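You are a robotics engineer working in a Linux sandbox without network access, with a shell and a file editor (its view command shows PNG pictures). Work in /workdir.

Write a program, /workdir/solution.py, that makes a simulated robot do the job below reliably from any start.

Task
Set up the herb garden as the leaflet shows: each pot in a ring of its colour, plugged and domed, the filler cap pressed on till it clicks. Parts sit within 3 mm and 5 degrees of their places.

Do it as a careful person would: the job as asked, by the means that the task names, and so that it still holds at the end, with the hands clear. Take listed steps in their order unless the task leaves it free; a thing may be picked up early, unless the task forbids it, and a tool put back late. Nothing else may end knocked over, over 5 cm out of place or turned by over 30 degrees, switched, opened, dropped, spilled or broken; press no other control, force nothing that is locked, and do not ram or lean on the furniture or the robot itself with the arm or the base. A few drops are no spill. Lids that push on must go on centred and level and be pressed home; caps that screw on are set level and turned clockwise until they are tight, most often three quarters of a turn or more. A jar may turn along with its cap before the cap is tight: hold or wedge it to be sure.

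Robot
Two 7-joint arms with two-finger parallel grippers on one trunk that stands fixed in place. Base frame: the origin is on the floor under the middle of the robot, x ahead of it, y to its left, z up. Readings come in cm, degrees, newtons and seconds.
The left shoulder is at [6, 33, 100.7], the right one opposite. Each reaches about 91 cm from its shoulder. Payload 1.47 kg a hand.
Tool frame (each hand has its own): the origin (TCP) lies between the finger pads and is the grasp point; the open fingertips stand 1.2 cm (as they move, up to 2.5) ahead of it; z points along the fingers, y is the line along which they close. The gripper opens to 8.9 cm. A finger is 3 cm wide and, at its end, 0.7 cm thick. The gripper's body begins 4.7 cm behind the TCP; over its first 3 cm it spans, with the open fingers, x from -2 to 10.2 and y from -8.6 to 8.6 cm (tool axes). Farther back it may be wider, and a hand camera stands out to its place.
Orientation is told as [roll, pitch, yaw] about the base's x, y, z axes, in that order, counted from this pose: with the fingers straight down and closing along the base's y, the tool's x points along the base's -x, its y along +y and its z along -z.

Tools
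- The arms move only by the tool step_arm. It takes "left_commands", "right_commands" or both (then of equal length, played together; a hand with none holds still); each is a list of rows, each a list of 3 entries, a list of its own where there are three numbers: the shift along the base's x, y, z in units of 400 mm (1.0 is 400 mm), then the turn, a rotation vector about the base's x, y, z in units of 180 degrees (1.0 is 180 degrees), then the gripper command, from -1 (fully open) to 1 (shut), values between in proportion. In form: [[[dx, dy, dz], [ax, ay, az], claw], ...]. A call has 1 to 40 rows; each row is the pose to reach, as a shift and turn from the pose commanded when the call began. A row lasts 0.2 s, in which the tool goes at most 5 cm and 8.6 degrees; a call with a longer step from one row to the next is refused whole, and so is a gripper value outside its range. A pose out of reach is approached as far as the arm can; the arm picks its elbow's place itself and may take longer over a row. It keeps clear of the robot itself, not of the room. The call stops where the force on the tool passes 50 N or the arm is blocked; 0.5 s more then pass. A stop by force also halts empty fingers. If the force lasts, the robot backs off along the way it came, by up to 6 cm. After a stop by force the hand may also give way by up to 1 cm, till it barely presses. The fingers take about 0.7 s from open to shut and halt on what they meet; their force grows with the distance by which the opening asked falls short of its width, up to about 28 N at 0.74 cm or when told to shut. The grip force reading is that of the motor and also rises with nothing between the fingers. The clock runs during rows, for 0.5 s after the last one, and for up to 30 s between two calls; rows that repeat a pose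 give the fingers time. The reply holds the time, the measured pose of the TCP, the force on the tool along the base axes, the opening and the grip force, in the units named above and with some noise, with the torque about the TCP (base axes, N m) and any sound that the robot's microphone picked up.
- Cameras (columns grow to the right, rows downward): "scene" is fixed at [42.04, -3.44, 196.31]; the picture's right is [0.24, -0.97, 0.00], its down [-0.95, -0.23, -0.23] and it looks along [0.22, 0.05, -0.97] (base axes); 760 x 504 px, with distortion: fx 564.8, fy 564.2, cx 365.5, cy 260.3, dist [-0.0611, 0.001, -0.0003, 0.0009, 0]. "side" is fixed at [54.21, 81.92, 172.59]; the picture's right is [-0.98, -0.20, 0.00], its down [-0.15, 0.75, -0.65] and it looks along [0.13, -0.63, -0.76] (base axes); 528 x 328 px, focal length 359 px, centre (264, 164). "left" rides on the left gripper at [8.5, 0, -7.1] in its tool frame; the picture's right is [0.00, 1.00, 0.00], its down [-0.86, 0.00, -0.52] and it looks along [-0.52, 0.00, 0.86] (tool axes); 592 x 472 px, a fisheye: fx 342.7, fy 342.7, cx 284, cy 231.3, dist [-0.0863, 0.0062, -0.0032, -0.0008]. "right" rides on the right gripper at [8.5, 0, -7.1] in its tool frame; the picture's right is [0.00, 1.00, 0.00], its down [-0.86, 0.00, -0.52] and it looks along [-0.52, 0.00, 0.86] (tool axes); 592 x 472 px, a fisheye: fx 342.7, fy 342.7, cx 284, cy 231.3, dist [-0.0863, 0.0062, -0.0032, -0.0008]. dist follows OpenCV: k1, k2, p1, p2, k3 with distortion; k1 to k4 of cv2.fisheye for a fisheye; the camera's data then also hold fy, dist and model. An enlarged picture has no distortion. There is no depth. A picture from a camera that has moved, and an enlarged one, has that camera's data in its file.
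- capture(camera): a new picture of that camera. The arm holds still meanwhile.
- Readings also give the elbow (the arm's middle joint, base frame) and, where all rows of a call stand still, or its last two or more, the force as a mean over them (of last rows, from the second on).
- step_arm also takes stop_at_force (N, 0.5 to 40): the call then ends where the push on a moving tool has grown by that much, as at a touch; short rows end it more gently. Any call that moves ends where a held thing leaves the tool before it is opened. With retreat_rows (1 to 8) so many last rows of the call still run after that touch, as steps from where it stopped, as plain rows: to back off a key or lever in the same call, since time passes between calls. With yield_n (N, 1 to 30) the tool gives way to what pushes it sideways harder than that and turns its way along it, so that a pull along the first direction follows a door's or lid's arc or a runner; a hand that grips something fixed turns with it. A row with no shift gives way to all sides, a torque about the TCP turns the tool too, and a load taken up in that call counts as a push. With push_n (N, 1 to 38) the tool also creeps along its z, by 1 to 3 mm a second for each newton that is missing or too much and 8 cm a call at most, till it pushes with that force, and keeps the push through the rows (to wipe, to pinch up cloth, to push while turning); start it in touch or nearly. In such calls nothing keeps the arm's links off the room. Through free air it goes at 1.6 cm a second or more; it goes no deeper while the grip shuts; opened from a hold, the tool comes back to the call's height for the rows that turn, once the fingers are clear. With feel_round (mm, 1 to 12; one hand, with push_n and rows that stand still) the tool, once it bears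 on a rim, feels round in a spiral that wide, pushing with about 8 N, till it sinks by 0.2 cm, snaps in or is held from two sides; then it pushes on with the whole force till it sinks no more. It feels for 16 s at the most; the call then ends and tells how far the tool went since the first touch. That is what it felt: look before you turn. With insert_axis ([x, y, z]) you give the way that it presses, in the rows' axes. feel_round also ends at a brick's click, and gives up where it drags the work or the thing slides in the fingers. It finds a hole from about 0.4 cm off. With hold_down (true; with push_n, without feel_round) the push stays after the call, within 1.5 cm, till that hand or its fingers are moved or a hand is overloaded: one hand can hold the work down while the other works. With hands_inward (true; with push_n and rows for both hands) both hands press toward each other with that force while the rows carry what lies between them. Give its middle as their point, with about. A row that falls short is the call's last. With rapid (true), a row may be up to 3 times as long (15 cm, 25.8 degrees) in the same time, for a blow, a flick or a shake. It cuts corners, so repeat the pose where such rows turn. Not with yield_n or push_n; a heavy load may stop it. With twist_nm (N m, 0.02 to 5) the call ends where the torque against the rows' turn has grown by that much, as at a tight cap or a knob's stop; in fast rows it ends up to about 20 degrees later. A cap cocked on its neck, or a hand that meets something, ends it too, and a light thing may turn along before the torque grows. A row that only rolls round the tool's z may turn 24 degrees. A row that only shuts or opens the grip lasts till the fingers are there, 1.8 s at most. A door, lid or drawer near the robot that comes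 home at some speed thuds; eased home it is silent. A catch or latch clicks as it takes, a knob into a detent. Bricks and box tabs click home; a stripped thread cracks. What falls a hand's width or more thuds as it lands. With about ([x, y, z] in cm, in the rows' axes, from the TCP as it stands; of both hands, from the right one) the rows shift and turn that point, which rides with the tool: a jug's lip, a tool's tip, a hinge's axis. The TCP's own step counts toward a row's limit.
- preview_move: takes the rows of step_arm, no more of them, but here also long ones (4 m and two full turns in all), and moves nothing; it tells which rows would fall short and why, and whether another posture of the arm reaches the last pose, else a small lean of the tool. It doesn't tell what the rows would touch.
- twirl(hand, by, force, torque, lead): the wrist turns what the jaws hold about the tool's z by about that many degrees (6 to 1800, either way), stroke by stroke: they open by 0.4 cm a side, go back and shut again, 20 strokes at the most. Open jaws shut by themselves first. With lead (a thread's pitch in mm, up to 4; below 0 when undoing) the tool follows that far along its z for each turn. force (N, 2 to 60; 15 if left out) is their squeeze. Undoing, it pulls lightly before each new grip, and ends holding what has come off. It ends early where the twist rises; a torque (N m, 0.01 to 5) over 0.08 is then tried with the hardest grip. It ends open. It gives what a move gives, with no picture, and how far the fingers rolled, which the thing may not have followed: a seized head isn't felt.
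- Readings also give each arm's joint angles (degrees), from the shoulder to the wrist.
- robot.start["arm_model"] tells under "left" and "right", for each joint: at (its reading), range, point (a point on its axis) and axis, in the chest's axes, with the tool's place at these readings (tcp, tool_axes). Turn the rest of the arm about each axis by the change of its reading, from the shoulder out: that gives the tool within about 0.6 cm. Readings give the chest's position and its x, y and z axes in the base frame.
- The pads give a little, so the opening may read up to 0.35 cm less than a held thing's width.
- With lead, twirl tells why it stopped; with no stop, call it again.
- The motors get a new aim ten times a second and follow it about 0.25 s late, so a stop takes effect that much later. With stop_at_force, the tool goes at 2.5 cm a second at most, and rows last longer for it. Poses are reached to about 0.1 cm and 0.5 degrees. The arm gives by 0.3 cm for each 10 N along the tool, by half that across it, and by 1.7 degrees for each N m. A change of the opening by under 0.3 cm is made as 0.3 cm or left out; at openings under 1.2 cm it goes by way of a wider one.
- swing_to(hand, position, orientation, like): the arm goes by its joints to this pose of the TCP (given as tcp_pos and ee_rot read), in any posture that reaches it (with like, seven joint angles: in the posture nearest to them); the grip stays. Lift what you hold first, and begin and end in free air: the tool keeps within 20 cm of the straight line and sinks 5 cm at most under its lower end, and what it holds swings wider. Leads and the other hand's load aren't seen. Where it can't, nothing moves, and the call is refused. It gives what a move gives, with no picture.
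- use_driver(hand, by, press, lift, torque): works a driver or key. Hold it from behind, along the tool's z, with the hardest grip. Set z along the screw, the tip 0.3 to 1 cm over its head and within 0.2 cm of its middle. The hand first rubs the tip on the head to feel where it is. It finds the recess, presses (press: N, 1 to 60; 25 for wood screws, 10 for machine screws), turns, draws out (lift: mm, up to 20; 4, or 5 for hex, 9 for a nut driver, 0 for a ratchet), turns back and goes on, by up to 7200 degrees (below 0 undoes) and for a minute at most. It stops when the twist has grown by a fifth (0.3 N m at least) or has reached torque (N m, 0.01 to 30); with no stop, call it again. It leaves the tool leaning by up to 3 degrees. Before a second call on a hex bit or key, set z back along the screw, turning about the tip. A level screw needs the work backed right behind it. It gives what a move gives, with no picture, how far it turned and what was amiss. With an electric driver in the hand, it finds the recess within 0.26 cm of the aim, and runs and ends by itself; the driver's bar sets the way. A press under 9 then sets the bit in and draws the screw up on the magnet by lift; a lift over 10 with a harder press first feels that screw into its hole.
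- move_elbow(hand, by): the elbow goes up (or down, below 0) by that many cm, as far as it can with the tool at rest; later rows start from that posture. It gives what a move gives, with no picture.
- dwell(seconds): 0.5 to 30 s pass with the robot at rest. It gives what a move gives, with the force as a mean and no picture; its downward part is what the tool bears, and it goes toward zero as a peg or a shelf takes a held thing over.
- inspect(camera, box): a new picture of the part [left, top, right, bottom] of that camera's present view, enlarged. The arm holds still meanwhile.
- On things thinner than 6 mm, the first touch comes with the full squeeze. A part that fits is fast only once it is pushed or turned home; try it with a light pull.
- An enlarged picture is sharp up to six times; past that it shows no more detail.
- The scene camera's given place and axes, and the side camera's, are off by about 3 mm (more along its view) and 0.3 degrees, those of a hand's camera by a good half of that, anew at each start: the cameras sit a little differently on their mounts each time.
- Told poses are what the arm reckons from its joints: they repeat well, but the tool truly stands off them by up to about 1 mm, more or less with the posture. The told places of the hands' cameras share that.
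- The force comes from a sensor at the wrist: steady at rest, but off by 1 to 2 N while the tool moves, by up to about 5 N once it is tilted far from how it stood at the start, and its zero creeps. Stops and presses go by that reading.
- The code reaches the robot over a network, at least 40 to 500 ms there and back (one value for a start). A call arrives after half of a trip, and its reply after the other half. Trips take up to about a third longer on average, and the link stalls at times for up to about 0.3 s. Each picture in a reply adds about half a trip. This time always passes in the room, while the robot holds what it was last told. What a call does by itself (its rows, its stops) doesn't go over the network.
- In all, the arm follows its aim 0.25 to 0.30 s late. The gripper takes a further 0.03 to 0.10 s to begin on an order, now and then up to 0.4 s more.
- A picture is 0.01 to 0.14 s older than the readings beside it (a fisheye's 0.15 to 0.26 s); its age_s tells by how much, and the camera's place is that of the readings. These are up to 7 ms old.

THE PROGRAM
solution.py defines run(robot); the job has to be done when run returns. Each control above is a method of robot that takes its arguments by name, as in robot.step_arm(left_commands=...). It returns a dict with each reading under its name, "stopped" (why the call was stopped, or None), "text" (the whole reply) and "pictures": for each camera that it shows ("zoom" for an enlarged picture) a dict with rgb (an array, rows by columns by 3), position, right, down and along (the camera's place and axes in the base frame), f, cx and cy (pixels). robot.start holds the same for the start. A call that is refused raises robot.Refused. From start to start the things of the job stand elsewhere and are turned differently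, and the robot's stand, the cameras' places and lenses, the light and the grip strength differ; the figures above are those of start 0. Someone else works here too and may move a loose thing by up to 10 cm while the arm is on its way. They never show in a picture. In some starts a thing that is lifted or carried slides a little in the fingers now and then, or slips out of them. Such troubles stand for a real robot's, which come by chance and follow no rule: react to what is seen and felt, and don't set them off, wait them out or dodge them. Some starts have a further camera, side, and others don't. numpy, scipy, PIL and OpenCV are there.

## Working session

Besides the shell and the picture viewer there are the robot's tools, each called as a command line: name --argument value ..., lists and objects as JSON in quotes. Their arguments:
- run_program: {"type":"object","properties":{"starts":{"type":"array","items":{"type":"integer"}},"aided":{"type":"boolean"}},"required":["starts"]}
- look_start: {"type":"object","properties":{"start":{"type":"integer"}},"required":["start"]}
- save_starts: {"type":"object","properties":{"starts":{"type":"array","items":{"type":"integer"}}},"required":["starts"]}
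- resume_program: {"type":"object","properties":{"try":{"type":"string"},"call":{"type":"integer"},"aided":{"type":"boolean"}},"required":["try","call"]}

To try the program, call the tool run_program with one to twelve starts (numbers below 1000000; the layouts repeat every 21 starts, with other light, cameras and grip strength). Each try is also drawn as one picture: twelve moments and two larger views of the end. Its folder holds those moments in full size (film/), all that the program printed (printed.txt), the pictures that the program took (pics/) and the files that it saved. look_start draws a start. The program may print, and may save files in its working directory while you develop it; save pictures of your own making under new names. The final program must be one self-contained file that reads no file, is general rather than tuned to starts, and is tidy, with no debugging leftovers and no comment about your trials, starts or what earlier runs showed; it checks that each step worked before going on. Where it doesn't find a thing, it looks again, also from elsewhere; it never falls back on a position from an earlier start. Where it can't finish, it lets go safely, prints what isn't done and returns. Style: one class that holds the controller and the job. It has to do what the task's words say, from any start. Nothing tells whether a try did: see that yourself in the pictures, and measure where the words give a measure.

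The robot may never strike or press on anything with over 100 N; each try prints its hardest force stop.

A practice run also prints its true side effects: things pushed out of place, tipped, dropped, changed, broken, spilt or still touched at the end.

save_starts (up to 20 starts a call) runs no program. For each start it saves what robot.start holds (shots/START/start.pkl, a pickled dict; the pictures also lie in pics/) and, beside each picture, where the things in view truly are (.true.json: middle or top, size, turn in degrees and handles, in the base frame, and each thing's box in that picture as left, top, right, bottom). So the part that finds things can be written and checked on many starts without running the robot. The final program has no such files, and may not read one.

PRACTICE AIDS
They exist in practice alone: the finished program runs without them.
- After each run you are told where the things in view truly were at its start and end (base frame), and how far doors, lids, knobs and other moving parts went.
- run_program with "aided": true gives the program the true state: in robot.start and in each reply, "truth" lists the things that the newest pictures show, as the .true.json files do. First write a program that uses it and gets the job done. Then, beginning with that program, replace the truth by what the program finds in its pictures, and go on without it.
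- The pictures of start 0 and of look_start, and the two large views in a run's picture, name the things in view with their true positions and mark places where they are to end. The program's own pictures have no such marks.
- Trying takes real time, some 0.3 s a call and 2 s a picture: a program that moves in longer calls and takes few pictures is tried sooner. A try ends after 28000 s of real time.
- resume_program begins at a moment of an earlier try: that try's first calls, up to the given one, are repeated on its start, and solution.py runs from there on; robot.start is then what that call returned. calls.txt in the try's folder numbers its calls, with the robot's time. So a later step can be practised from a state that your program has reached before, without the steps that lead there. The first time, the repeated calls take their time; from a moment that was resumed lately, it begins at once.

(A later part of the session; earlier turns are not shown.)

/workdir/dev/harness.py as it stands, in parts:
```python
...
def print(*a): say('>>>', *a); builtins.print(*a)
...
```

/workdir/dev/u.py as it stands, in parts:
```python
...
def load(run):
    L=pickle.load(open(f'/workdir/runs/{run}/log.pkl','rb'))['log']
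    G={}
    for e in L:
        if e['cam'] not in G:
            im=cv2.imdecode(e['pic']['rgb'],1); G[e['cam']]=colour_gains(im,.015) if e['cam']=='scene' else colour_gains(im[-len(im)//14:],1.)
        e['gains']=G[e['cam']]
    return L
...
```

View /workdir/v/a.png

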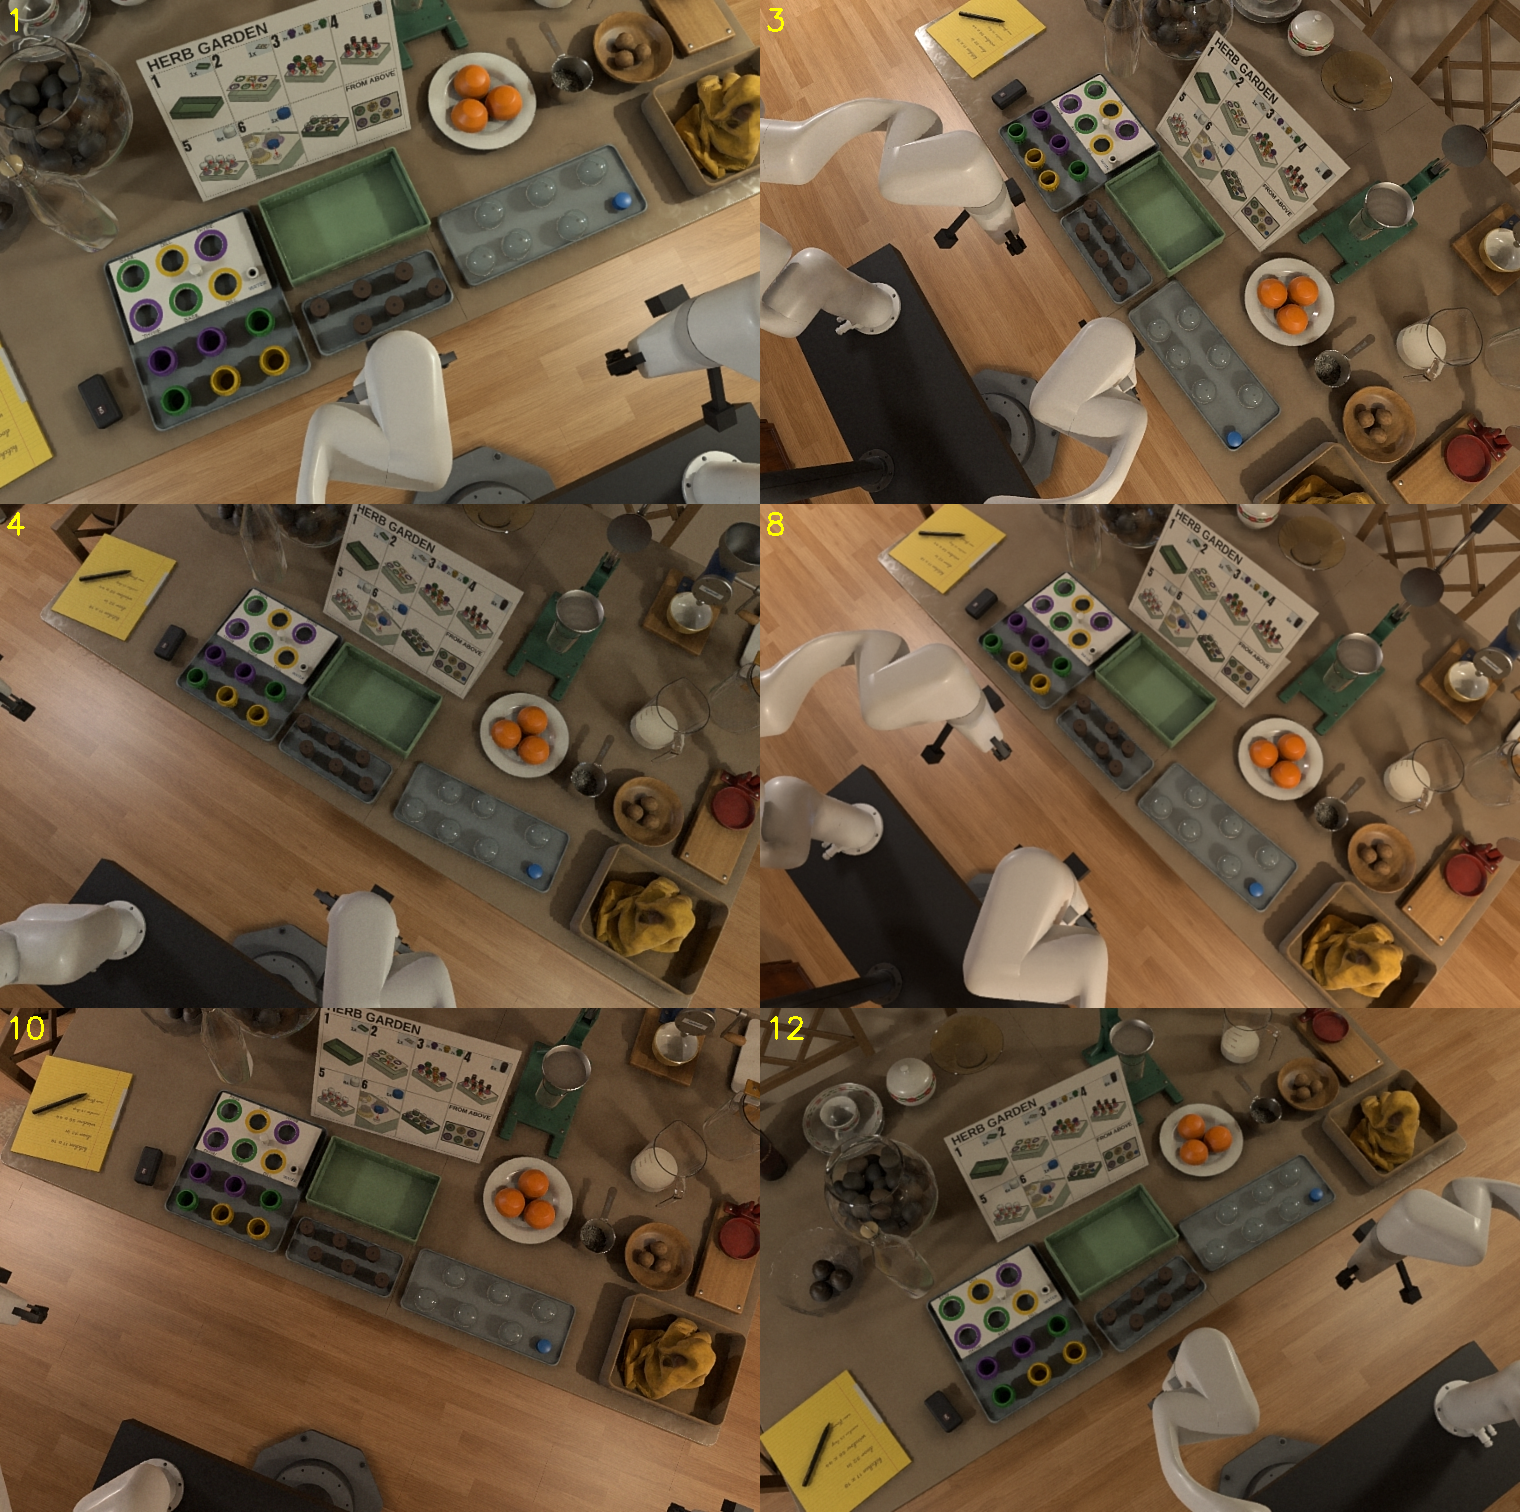

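```bash
cd /workdir; sed -n '975,1012p' runs/017_start9/log.txt | sed -E 's/ +/ /g' | cut -c1-200; echo ......; sed -n '1192,1225p' runs/017_start3/log.txt | sed -E 's/ +/ /g' | cut -c1-200; python3 -c "
import pickle
st=pickle.load(open('shots/3/start.pkl','rb'))
for h in ('left','right'):
    m=st['arm_model'][h]
    print(h, [j['range'] for j in (m['joints'] if 'joints' in m else [])], m.keys())
"
```

```text
 travel<look_from<look_twice r [49.49, -22.02, 92.28] w 8.87 0.0 F [-0.1, 0.2, 0.2] q [16, -15, -2, 154, -2, 11, 1] t 804.1 
 PIC 195 fill<attempt<fill_seats right
 travel<look_from<look_twice r [57.32, -19.97, 92.24] w 8.87 0.0 F [-0.3, 0.5, 0.0] q [16, 0, -2, 138, 0, 12, 0] t 806.6 
 PIC 196 fill<attempt<fill_seats right
== identify [0.1s] dome m 0.11 n 24 [59.4, -18.01, 76.48] lean 3.0 err [-0.39, 0.8] dz 0.58 truetilt 91
== identify [0.4s] dome m 0.76 n 134 [61.74, -17.48, 79.05] lean 90.9 err [0.02, 0.08] dz 3.15 truetilt 91
== choose [2.9s] dome right cost 10.54 az/tilt [(34, 61), (0, -30)] to [60.5, -19.2, 76.3] lean 0
 travel<take<fill r [58.48, -19.77, 90.52] w 6.59 0.0 F [0.6, 0.0, -0.4] q [9, 5, 2, 136, 131, 28, -147] t 813.7 
 travel<take<fill r [58.42, -19.77, 84.83] w 6.59 0.0 F [0.5, 0.1, -0.2] q [9, 13, 0, 136, 138, 34, -157] t 814.9 
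 take<fill<attempt r [58.42, -19.75, 79.81] w 6.59 0.1 F [0.1, -0.2, -0.4] q [9, 21, -1, 135, 142, 40, -163] t 817.9 
 take<fill<attempt r [58.42, -19.75, 79.81] w 4.88 9.7 F [0.2, -0.1, -0.4] q [9, 21, -1, 135, 142, 40, -163] t 819.9 
 travel<set_down<fill r [58.4, -19.75, 83.36] w 4.88 9.6 F [0.4, 0.0, -0.2] q [9, 15, -1, 136, 140, 36, -159] t 821.0 
 held err [0.1, 0.08] dz 3.20 truetilt 91
 travel<set_down<fill r [59.87, -19.49, 83.35] w 4.88 10.2 F [0.2, 0.1, -0.5] q [-10, 31, 38, 108, 124, -26, -128] t 822.8 
 held err [0.1, -0.0] dz 2.75 truetilt 60
 travel<set_down<fill r [60.62, -19.35, 83.29] w 4.88 9.0 F [0.3, 0.0, -0.5] q [4, 75, 50, 29, 134, -87, -161] t 824.4 
 held err [0.04, 0.03] dz 1.57 truetilt 28
 travel<set_down<fill r [60.63, -19.38, 82.3] w 4.88 10.2 F [-0.1, 0.1, -0.1] q [3, 75, 50, 32, 134, -85, -160] t 825.5 
 held err [0.05, -0.0] dz 1.58 truetilt 28
 lower<set_down<fill r [60.68, -19.32, 81.5] w 4.85 9.6 F [0.4, -0.3, -0.3] q [3, 75, 50, 32, 134, -84, -160] t 826.9 STOP stopped in row 4 (right hand): the force on the tool changed by as much as 
 held err [0.0, 0.06] dz 1.38 truetilt 25
== lower [0.0s] dz 1.21
 release<set_down<fill r [60.59, -19.34, 81.53] w 5.72 0.0 F [-0.1, -0.1, 0.1] q [2, 74, 50, 35, 134, -84, -159] t 828.1 
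 release<set_down<fill r [60.45, -19.4, 86.01] w 5.72 0.0 F [0.6, 0.2, -0.4] q [5, 75, 57, 25, 128, -92, -161] t 829.5 
>>> Looking again: the right hand didn't get where it was sent.
 travel<park<use r [60.35, -19.41, 88.31] w 5.72 0.0 F [0.0, -0.3, 0.0] q [4, 72, 59, 27, 127, -93, -160] t 830.5 
>>> Looking again: the right hand didn't get where it was sent.
 travel<park<use r [60.15, -19.45, 89.19] w 5.72 0.0 F [0.1, 0.2, -0.3] q [5, 72, 59, 25, 127, -94, -161] t 831.3 
 travel<park<use r [45.55, -23.08, 106.64] w 8.87 0.1 F [0.1, 0.0, -0.7] q [-89, 25, 126, 114, 143, -57, -144] t 833.7 
 swing<park<use r [34.45, -62.46, 107.75] w 8.87 0.0 F [0.6, -0.1, -0.5] q [-45, -36, -1, 142, -1, 44, 1] t 837.4 
 swing<use<find_large l [45.17, 20.91, 107.66] w 8.83 0.1 F [-0.2, -0.9, 0.7] q [17, -36, 0, 142, 0, 44, 0] t 840.3 
 travel<look_from<look_twice l [65.69, 16.16, 106.55] w 8.83 0.1 F [-0.1, -0.8, 0.7] q [16, 6, 0, 105, 0, 38, 0] t 842.2 
 PIC 197 find_large<review<attempt left
 travel<look_from<look_twice l [73.36, 13.89, 106.53] w 8.83 0.1 F [0.1, -0.8, 0.4] q [16, 22, 0, 83, 0, 44, 0] t 844.8 
 PIC 198 find_large<review<attempt left
== identify [0.1s] garden m 0.85 n 610 [76.16, 11.29, 80.99] lean 0.0 err [-0.04, 0.04] dz -0.01 truetilt 0 dyaw -0.1
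 fit sits<review<attempt plug m 0.78 n 62 moved [-0.05, 0.07, -0.0] [0.0, 0.0, 0.0] err [0.0, 0.11] dz -0.06 truetilt 0
== sits [0.0s] plug True
......
 PIC 248 fill<attempt<fill_seats right
== identify [0.1s] cap m 0.28 n 45 [59.07, -16.36, 76.43] lean 2.6 
== identify [0.3s] cap m 0.94 n 105 [59.57, -16.02, 78.08] lean 91.6 
== choose [2.6s] cap right cost 17.99 az/tilt [(35, 62), (20, -30)] to [59.2, -16.9, 76.4] lean 0
 travel<take<fill r [57.19, -17.75, 90.72] w 3.77 0.0 F [0.4, -0.1, -0.5] q [-66, 63, 89, 148, 33, -38, -87] t 978.4 
 travel<take<fill r [57.22, -17.76, 83.98] w 3.77 0.0 F [0.4, -0.1, -0.4] q [-62, 75, 79, 147, 21, -44, -90] t 979.6 
 take<fill<attempt r [57.22, -17.79, 78.98] w 3.77 0.1 F [0.4, -0.1, -0.4] q [-60, 82, 71, 144, 12, -45, -92] t 982.6 
 take<fill<attempt r [57.22, -17.78, 78.99] w 2.99 17.4 F [0.4, -0.1, -0.3] q [-60, 82, 71, 144, 12, -45, -92] t 984.0 
 travel<set_down<fill r [57.19, -17.78, 81.96] w 2.99 17.9 F [0.3, -0.2, -0.5] q [-61, 78, 76, 146, 18, -44, -91] t 985.0 
 held 
 travel<set_down<fill r [58.69, -17.14, 82.0] w 2.99 18.3 F [0.2, 0.0, -0.8] q [-29, 50, 70, 114, 90, -45, -108] t 987.0 
 held 
 travel<set_down<fill r [59.44, -16.86, 81.88] w 2.99 17.8 F [0.1, 0.0, -0.9] q [3, 79, 70, 36, 113, -90, -162] t 988.7 
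 held 
 travel<set_down<fill r [59.45, -16.86, 81.25] w 2.99 18.3 F [0.1, 0.0, -1.0] q [3, 79, 70, 36, 113, -90, -162] t 989.7 
 held 
 lower<set_down<fill r [59.47, -16.85, 80.22] w 2.99 18.3 F [0.1, -0.2, -0.8] q [2, 80, 69, 37, 113, -89, -162] t 991.3 STOP stopped in row 5 (right hand): the force on the tool changed by as much as 
 held 
== lower [0.0s] dz 0.95
 release<set_down<fill r [59.48, -16.84, 80.22] w 3.84 0.2 F [0.2, -0.1, -0.9] q [2, 80, 69, 37, 113, -89, -162] t 992.5 
 release<set_down<fill r [59.33, -16.87, 86.28] w 3.84 0.1 F [0.2, -0.1, -1.0] q [6, 77, 71, 29, 113, -95, -166] t 994.2 
== fill [3.0s] blue cap False

 travel<park<use r [59.33, -16.87, 86.26] w 3.84 0.0 F [0.2, 0.0, -1.0] q [6, 77, 71, 29, 113, -95, -166] t 995.0 
>>> Looking again: the right hand didn't get where it was sent.
 travel<park<use r [59.13, -16.81, 87.47] w 3.84 0.0 F [0.1, 0.1, -0.6] q [4, 72, 63, 36, 122, -92, -164] t 995.8 
>>> Looking again: the right hand didn't get where it was sent.
 travel<park<use r [59.07, -16.85, 89.51] w 3.84 0.0 F [-0.1, -0.2, -0.9] q [7, 72, 63, 28, 121, -96, -167] t 996.6 
 travel<park<use r [45.09, -21.07, 106.85] w 8.87 0.0 F [0.2, 0.1, -0.8] q [-82, 28, 125, 114, 139, -58, -142] t 998.9 
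 swing<park<use r [34.45, -62.51, 107.73] w 8.87 0.0 F [0.4, -0.2, -0.9] q [-45, -36, -1, 142, -1, 44, 1] t 1003.1 
 swing<use<find_large l [45.15, 20.75, 107.73] w 8.87 0.0 F [0.5, -0.1, -0.7] q [17, -36, 0, 142, 0, 44, 0] t 1005.1 
 travel<look_from<look_twice l [65.61, 15.86, 106.55] w 8.87 0.2 F [0.8, -0.3, -0.8] q [16, 6, 0, 105, 0, 39, 0] t 1007.0 
 PIC 249 find_large<review<attempt left
 travel<look_from<look_twice l [73.32, 13.65, 106.56] w 8.87 0.1 F [0.8, 0.0, -0.9] q [16, 23, 0, 83, 0, 45, 0] t 1009.4 
left [] dict_keys(['at', 'range', 'point', 'axis', 'slides', 'tcp', 'tool_axes'])
right [] dict_keys(['at', 'range', 'point', 'axis', 'slides', 'tcp', 'tool_axes'])
```

```bash
cd /workdir; python3 -c "
import pickle,numpy as np
st=pickle.load(open('shots/3/start.pkl','rb'))
m=st['arm_model']['right']
for k in m: print(k, m[k])
"; head -5 runs/017_start9/calls.txt | cut -c1-300; cat dev/kin.py | head -60; grep -n PREVIEW runs/017*/log.txt | cut -c1-500 | head
```

```text
at [52.68, -9.59, -23.43, 117.5, -3.99, 71.3, -149.23]
range [[-175.0, 175.0], [-116.0, 118.0], [-175.0, 175.0], [-3.0, 181.0], [-175.0, 175.0], [-95.0, 178.0], [-175.0, 175.0]]
point [[6.0, -33.0, 0.0], [6.0, -33.0, 0.0], [3.04, -36.88, 28.89], [7.58, -34.37, 29.69], [37.85, -16.94, 26.07], [37.85, -16.94, 26.07], [44.38, -13.04, 16.38]]
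axis [[0.0, 0.0, 1.0], [-0.7952, 0.6063, 0.0], [-0.101, -0.1324, 0.986], [-0.492, 0.8681, 0.0662], [0.8137, 0.4855, -0.3197], [-0.5123, 0.8588, 0.0002], [0.0007, 0.0007, -1.0]]
slides [False, False, False, False, False, False, False]
tcp [44.4, -13.03, 1.4]
tool_axes [[-1.0, -0.0009, -0.0007], [-0.0009, 1.0, 0.0007], [0.0007, 0.0007, -1.0]]
1 3.5 s swing_to
2 4.5 s step_arm
3 5.7 s dwell
4 5.8 s inspect
5 9.4 s swing_to
import numpy as np, pickle
from scipy.spatial.transform import Rotation as Rot
from scipy.optimize import least_squares
class Arm:
    def __init__(s,m,chest):
        s.at=np.radians(m['at']); s.rng=np.radians(m['range']); s.p=np.array(m['point'])+chest
        s.a=np.array(m['axis']); s.a/=np.linalg.norm(s.a,axis=1)[:,None]
        s.tcp=np.array(m['tcp'])+chest; s.R=np.array(m['tool_axes']).T
    def fk(s,q,all=False):
        R=np.eye(3); t=np.zeros(3); pts=[]
        for i in range(7):
            pts.append(R@s.p[i]+t)
            Ri=Rot.from_rotvec(s.a[i]*(q[i]-s.at[i])).as_matrix()
            t=t+R@(s.p[i]-Ri@s.p[i]); R=R@Ri
        if all: return R@s.tcp+t,R@s.R,pts
        return R@s.tcp+t,R@s.R
    def ik(s,p,R,q0):
        def f(q):
            a,b=s.fk(q); return np.r_[a-p,20*Rot.from_matrix(b@R.T).as_rotvec(),0.01*(q-q0)]
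        r=least_squares(f,np.clip(q0,s.rng[:,0]+.02,s.rng[:,1]-.02),bounds=(s.rng[:,0]+.01,s.rng[:,1]-.01))
        return r.x,np.linalg.norm(r.fun[:6])
def tool(az,tilt):
    az,t=np.radians([az,tilt]); h=np.array([np.cos(az),np.sin(az),0]); up=np.array([0,0,1.])
    z=h*np.sin(t)-up*np.cos(t); x=h*np.cos(t)+up*np.sin(t)
    return np.c_[x,np.cross(z,x),z]
if __name__=='__main__':
    st=pickle.load(open('shots/1/start.pkl','rb'))
    for side in ('left','right'):
        A=Arm(st['arm_model'][side],np.array(st['chest position']))
        p,R,pts=A.fk(np.zeros(7),True); print(side,np.round(p,2),np.round(R,2)); print(np.round(pts,2))
        for q4 in range(0,130,10):
            q=np.zeros(7); q[3]=np.radians(q4); p,R,pts=A.fk(q,True); print(q4,round(np.linalg.norm(pts[4]-pts[0]),2),end='; ')
        print()
    A=Arm(st['arm_model']['left'],np.array(st['chest position']))
    for z in (78,82,86,92):
      for tilt in (0,10,20,30,40,50,60,70):
        q=np.radians([0,30,0,80,0,80,0.]); 
        for x in np.arange(60,105,0.5):
            q2,e=A.ik(np.array([x,33,z]),tool(0,tilt),q)
            if e>0.05: break
            q=q2
        print(z,tilt,'reach',x-0.5-6,np.round(np.degrees(q)))
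```

```bash
cd /workdir; sed -n '545,570p;615,735p' runs/017_start4/log.txt | grep -v -E 'overviews<|held|look_from<|swing<|travel<|find_large<|garden m|pale dome|blue cap|sits.*True' | sed -E 's/ q \[[^]]*\]//; s/ +/ /g' | cut -c1-170
```

```text
 release<insert<fill l [85.06, 15.0, 91.38] w 3.91 0.0 F [0.0, -0.1, 0.7] t 499.5 
 PIC 104 fill<attempt<fill_seats left
 fit sits<fill<attempt plug m 0.88 n 35 moved [0.06, -0.05, -0.01] [0.0, 0.0, 0.0] err [0.0, 0.03] dz -0.03 truetilt 0
== fill [0.8s] brown plug True

 PIC 105 fill<attempt<fill_seats left
 PIC 106 fill<attempt<fill_seats left
== identify [0.1s] plug m 0.98 n 188 [62.25, 11.52, 76.28] lean 0.5 err [-0.04, 0.0] dz -0.12 truetilt 0
 fit measure<fill<attempt plug m 0.98 n 188 moved [0.01, -0.01, -0.01] [0.0, 0.0, 0.0] err [-0.02, -0.01] dz -0.14 truetilt 0
== choose [0.4s] plug left cost 0.05 az/tilt [(-20, 30), (-10, 30)] to [77.3, 15.0, 78.6] lean 0
 take<fill<attempt l [62.08, 11.51, 83.04] w 4.71 0.0 F [-0.2, -0.3, 0.8] t 514.3 
 take<fill<attempt l [62.08, 11.52, 83.05] w 2.85 0.1 F [-0.3, -0.3, 0.8] t 515.7 
 take<fill<attempt l [62.08, 11.52, 83.05] w 4.71 0.1 F [-0.2, -0.4, 0.8] t 517.0 
>>> Looking again: the fingers missed the plug.
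 fit sits<review<attempt pot m 0.96 n 153 moved [0.1, 0.02, -0.1] [0.0, 0.0, 0.0] err [-0.04, 0.05] dz -0.10 truetilt 0
 take<fill<attempt l [66.74, 14.99, 83.14] w 4.75 0.1 F [-0.3, -0.2, 0.7] t 551.4 
 take<fill<attempt l [66.66, 14.93, 83.16] w 3.08 9.8 F [-0.2, -0.4, 0.7] t 552.9 
>>> TEST DROP plug [77.0, 15.0, 92.0]
>>> Looking again: the plug slipped out of the fingers.
 fit sits<review<attempt pot m 0.37 n 59 moved [0.06, 0.07, 0.02] [0.0, 0.0, 0.0] err [0.01, 0.12] dz 0.02 truetilt 0
== sits [0.0s] pot False
 fit sits<review<attempt pot m 0.91 n 146 moved [0.08, -0.04, -0.15] [0.0, 0.0, 0.0] err [0.0, 0.09] dz -0.16 truetilt 0
 fit sits<review<attempt pot m 0.97 n 155 moved [0.05, -0.05, -0.15] [0.0, 0.0, 0.0] err [-0.02, 0.0] dz -0.15 truetilt 0
 fit sits<review<attempt plug m 0.79 n 63 moved [0.1, -0.1, -0.04] [0.0, 0.0, 0.0] err [-0.04, 0.03] dz -0.09 truetilt 0
 fit sits<review<attempt plug m 0.84 n 67 moved [0.0, 0.05, -0.04] [0.0, 0.0, 0.0] err [-0.03, 0.1] dz -0.10 truetilt 0
 fit sits<review<attempt plug m 0.82 n 66 moved [0.11, -0.02, -0.06] [0.0, 0.0, 0.0] err [-0.04, 0.11] dz -0.11 truetilt 0
== survey [17.1s] 
 green pot [77.2, 15.0, 80.7] lean 0 q 0.00? 
 brown plug [62.5, 3.7, 79.2] lean 0 q 0.90 
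 brown plug [67.3, 7.6, 79.2] lean 0 q 0.87 
 brown plug [88.6, -49.8, 79.2] lean 0 q 0.10? 
 PIC 149 fill<attempt<fill_seats left
 PIC 150 fill<attempt<fill_seats left
== identify [0.1s] plug m 0.98 n 189 [67.04, 7.52, 76.32] lean 0.4 err [-0.05, 0.0] dz -0.08 truetilt 0
 fit measure<fill<attempt plug m 0.98 n 189 moved [0.01, -0.01, -0.01] [0.0, 0.0, 0.0] err [-0.04, -0.01] dz -0.09 truetilt 0
== choose [0.5s] plug left cost 0.07 az/tilt [(-20, 30), (-10, 30)] to [77.2, 15.0, 78.5] lean 0
 take<fill<attempt l [66.88, 7.51, 83.16] w 4.79 0.0 F [-0.3, -0.7, 0.6] t 606.6 
 take<fill<attempt l [66.88, 7.51, 83.17] w 3.08 9.9 F [-0.4, -0.7, 0.7] t 608.0 
 PIC 151 insert<fill<attempt left
 fit refit_hold<insert<fill plug m 0.48 n 34 moved [-0.04, 0.01, 0.03] [0.4, 1.0, 0.0] err [0.34, -0.11] dz 0.11 truetilt 11
 insert<fill<attempt l [77.22, 14.77, 91.26] w 3.04 9.2 F [0.5, -3.6, 11.0] t 615.0 
 lower<insert<fill l [77.13, 14.34, 89.77] w 3.04 8.2 F [-0.7, -0.6, -0.8] t 616.8 STOP stopped in row 5 (left hand): the force on the tool changed by as much as w 
== lower [0.0s] dz 4.40
 insert<fill<attempt l [77.11, 15.15, 90.88] w 3.04 8.3 F [0.0, -0.7, 0.3] t 618.2 
 PIC 152 insert<fill<attempt left
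 fit refit_hold<insert<fill plug m 0.24 n 17 moved [0.13, -0.02, -0.01] [0.0, -0.0, -0.0] err [-0.08, -0.26] dz 4.14 truetilt 169
 insert<fill<attempt l [77.05, 15.2, 90.19] w 3.04 8.2 F [-0.6, -0.6, 0.5] t 621.0 
 lower<insert<fill l [77.06, 15.13, 88.86] w 3.04 8.2 F [-0.6, -0.5, 0.4] t 622.7 STOP stopped in row 5 (left hand): the force on the tool changed by as much as w 
== lower [0.0s] dz 3.49
 insert<fill<attempt l [77.08, 15.26, 90.63] w 3.04 8.4 F [-0.1, -0.5, 0.1] t 624.1 
 PIC 153 insert<fill<attempt left
 fit refit_hold<insert<fill plug m 0.41 n 28 moved [0.03, 0.0, 0.04] [0.1, -0.7, 0.0] err [-0.38, -0.14] dz 3.92 truetilt 169
 insert<fill<attempt l [77.1, 15.21, 89.93] w 3.04 8.3 F [-1.2, -0.6, 1.8] t 626.9 
 lower<insert<fill l [77.17, 15.31, 89.62] w 3.0 7.4 F [-0.6, -0.5, 0.8] t 628.2 STOP stopped in row 3 (left hand): the force on the tool changed by as much as w 
== lower [0.0s] dz 4.29
 insert<fill<attempt l [77.07, 15.13, 90.6] w 3.0 7.5 F [0.0, -0.7, 0.1] t 629.3 
>>> Looking again: the plug doesn't go in.
 lower<set_down<let_go l [66.85, 7.55, 82.29] w 3.0 7.8 F [-0.3, -0.6, 0.2] t 635.8 
== lower [0.0s] dz -0.81
```

```bash
cd /workdir; sed -n '1060,1175p' runs/017_start4/log.txt | grep -v -E 'overviews<|held|look_from<|swing<|travel<|find_large<|garden m|pale dome|blue cap|sits.*True|fit sits<review' | sed -E 's/ q \[[^]]*\]//; s/ +/ /g' | cut -c1-170; grep -n 'PIC.*fill<attempt' runs/017_start4/log.txt | awk -F: '$1>1090 && $1<1120'
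```

```text
== survey [4.2s] 
 green pot [76.5, 14.6, 80.7] lean 0 q 0.00? 
 brown plug [77.2, 15.0, 83.0] lean 173 q 0.29? 
 PIC 251 fill<attempt<fill_seats left
 PIC 252 fill<attempt<fill_seats left
 fit sits<fill<attempt pot m 0.65 n 103 moved [-0.06, -0.02, -0.1] [0.0, 0.0, 0.0] err [-0.04, -0.03] dz -0.10 truetilt 0
== fill [0.4s] green pot True

 PIC 253 fill<attempt<fill_seats left
 PIC 254 fill<attempt<fill_seats left
 fit sits<fill<attempt plug m 0.19 n 15 moved [-0.15, -0.02, -0.07] [0.0, 0.0, 0.0] err [-0.35, -0.1] dz -1.42 truetilt 171
== sits [0.0s] plug False
== identify [0.1s] plug m 0.54 n 87 [76.98, 15.6, 86.32] lean 172.4 err [-0.19, -0.04] dz 6.42 truetilt 171
== identify [0.5s] plug m 0.55 n 88 [76.99, 15.61, 86.29] lean 172.3 err [-0.18, -0.04] dz 6.39 truetilt 171
== choose [2.4s] plug left cost 23.05 az/tilt [(-20, 63), (-96, -30)] to [66.8, 12.9, 78.0] lean 90
 take<fill<attempt l [75.47, 15.9, 84.21] w 4.79 0.0 F [0.0, -0.4, 0.5] t 950.7 
 take<fill<attempt l [75.47, 15.92, 84.29] w 4.22 27.6 F [0.0, 0.3, 2.2] t 952.0 
 take<fill<attempt l [75.45, 15.91, 84.24] w 4.75 0.1 F [0.0, -0.1, 0.5] t 953.3 
>>> Looking again: the fingers missed the plug.
== survey [4.3s] 
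 brown plug [77.0, 15.3, 83.7] lean 172 q 0.29? 
 PIC 269 fill<attempt<fill_seats left
 PIC 270 fill<attempt<fill_seats left
 fit sits<fill<attempt plug m 0.18 n 14 moved [-0.09, -0.04, -0.04] [0.0, 0.0, 0.0] err [-0.39, -0.11] dz -1.40 truetilt 171
== sits [0.0s] plug False
== identify [0.1s] plug m 0.58 n 93 [76.92, 15.5, 86.51] lean 171.6 err [-0.32, -0.07] dz 6.61 truetilt 171
== identify [0.5s] plug m 0.59 n 94 [76.94, 15.51, 86.47] lean 171.5 err [-0.31, -0.08] dz 6.57 truetilt 171
== choose [2.2s] plug left cost 23.08 az/tilt [(60, 63), (64, -20)] to [68.2, 17.8, 78.0] lean 90
 take<fill<attempt l [76.09, 13.65, 84.43] w 4.79 0.1 F [-0.4, 0.0, 0.3] t 994.1 
 take<fill<attempt l [76.09, 13.64, 84.47] w 3.99 27.9 F [-0.7, -0.3, 1.5] t 995.5 
 take<fill<attempt l [76.1, 13.65, 84.37] w 4.75 0.1 F [-0.1, -0.2, 0.5] t 996.8 
>>> Looking again: the fingers missed the plug.
1092:  PIC 251 fill<attempt<fill_seats left
1094:  PIC 252 fill<attempt<fill_seats left
1101:  PIC 253 fill<attempt<fill_seats left
1103:  PIC 254 fill<attempt<fill_seats left
```

```bash
cd /workdir; cp dev/sol.py dev/sol_v3.py; awk 'length>120{print FNR": "length}' dev/sol.py | wc -l; awk 'length>120{printf FNR"("length") "}' dev/sol.py; grep -l 'missed the deck\|way to the deck' runs/*/log.txt runs/*/printed.txt; grep -h '^>>> Looking' runs/01[4-7]*/log.txt | sort | uniq -c | sort -rn
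```

```text
34
147(122) 158(132) 161(124) 170(127) 171(129) 172(132) 177(123) 178(123) 326(126) 350(121) 355(122) 372(125) 443(123) 445(122) 449(122) 547(126) 575(123) 660(125) 661(126) 695(122) 712(138) 754(122) 809(121) 867(124) 894(141) 897(134) 940(142) 946(125) 956(131) 981(126) 1070(130) 1073(131) 1084(127) 1148(145)      21 >>> Looking again: the dome isn't where it was seen.
     14 >>> Looking again: the pot slipped out of the fingers.
     14 >>> Looking again: the plug slipped out of the fingers.
     12 >>> Looking again: the dome slipped out of the fingers.
     10 >>> Looking again: the fingers missed the plug.
      9 >>> Looking again: the plug isn't where it was seen.
      7 >>> Looking again: the pot isn't where it was seen.
      7 >>> Looking again: the cap slipped out of the fingers.
      6 >>> Looking again: the right hand didn't get where it was sent.
      5 >>> Looking again: the tank can't be found.
      5 >>> Looking again: the deck slipped out of the fingers.
      4 >>> Looking again: the fingers missed the dome.
      4 >>> Looking again: the cap doesn't go in.
      3 >>> Looking again: there is no way to take the pot as it lies.
      3 >>> Looking again: there is no way to take the plug as it lies.
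      2 >>> Looking again: the plug doesn't go in.
      2 >>> Looking again: the dome doesn't go in.
      1 >>> Looking again: there is no way to take the cap as it lies.
      1 >>> Looking again: the fingers missed the pot.
      1 >>> Looking again: the fingers met something on their way to the pot.
      1 >>> Looking again: the fingers met something on their way to the plug.
      1 >>> Looking again: the fingers met something on their way to the cap.
      1 >>> Looking again: no cap can be found.
```

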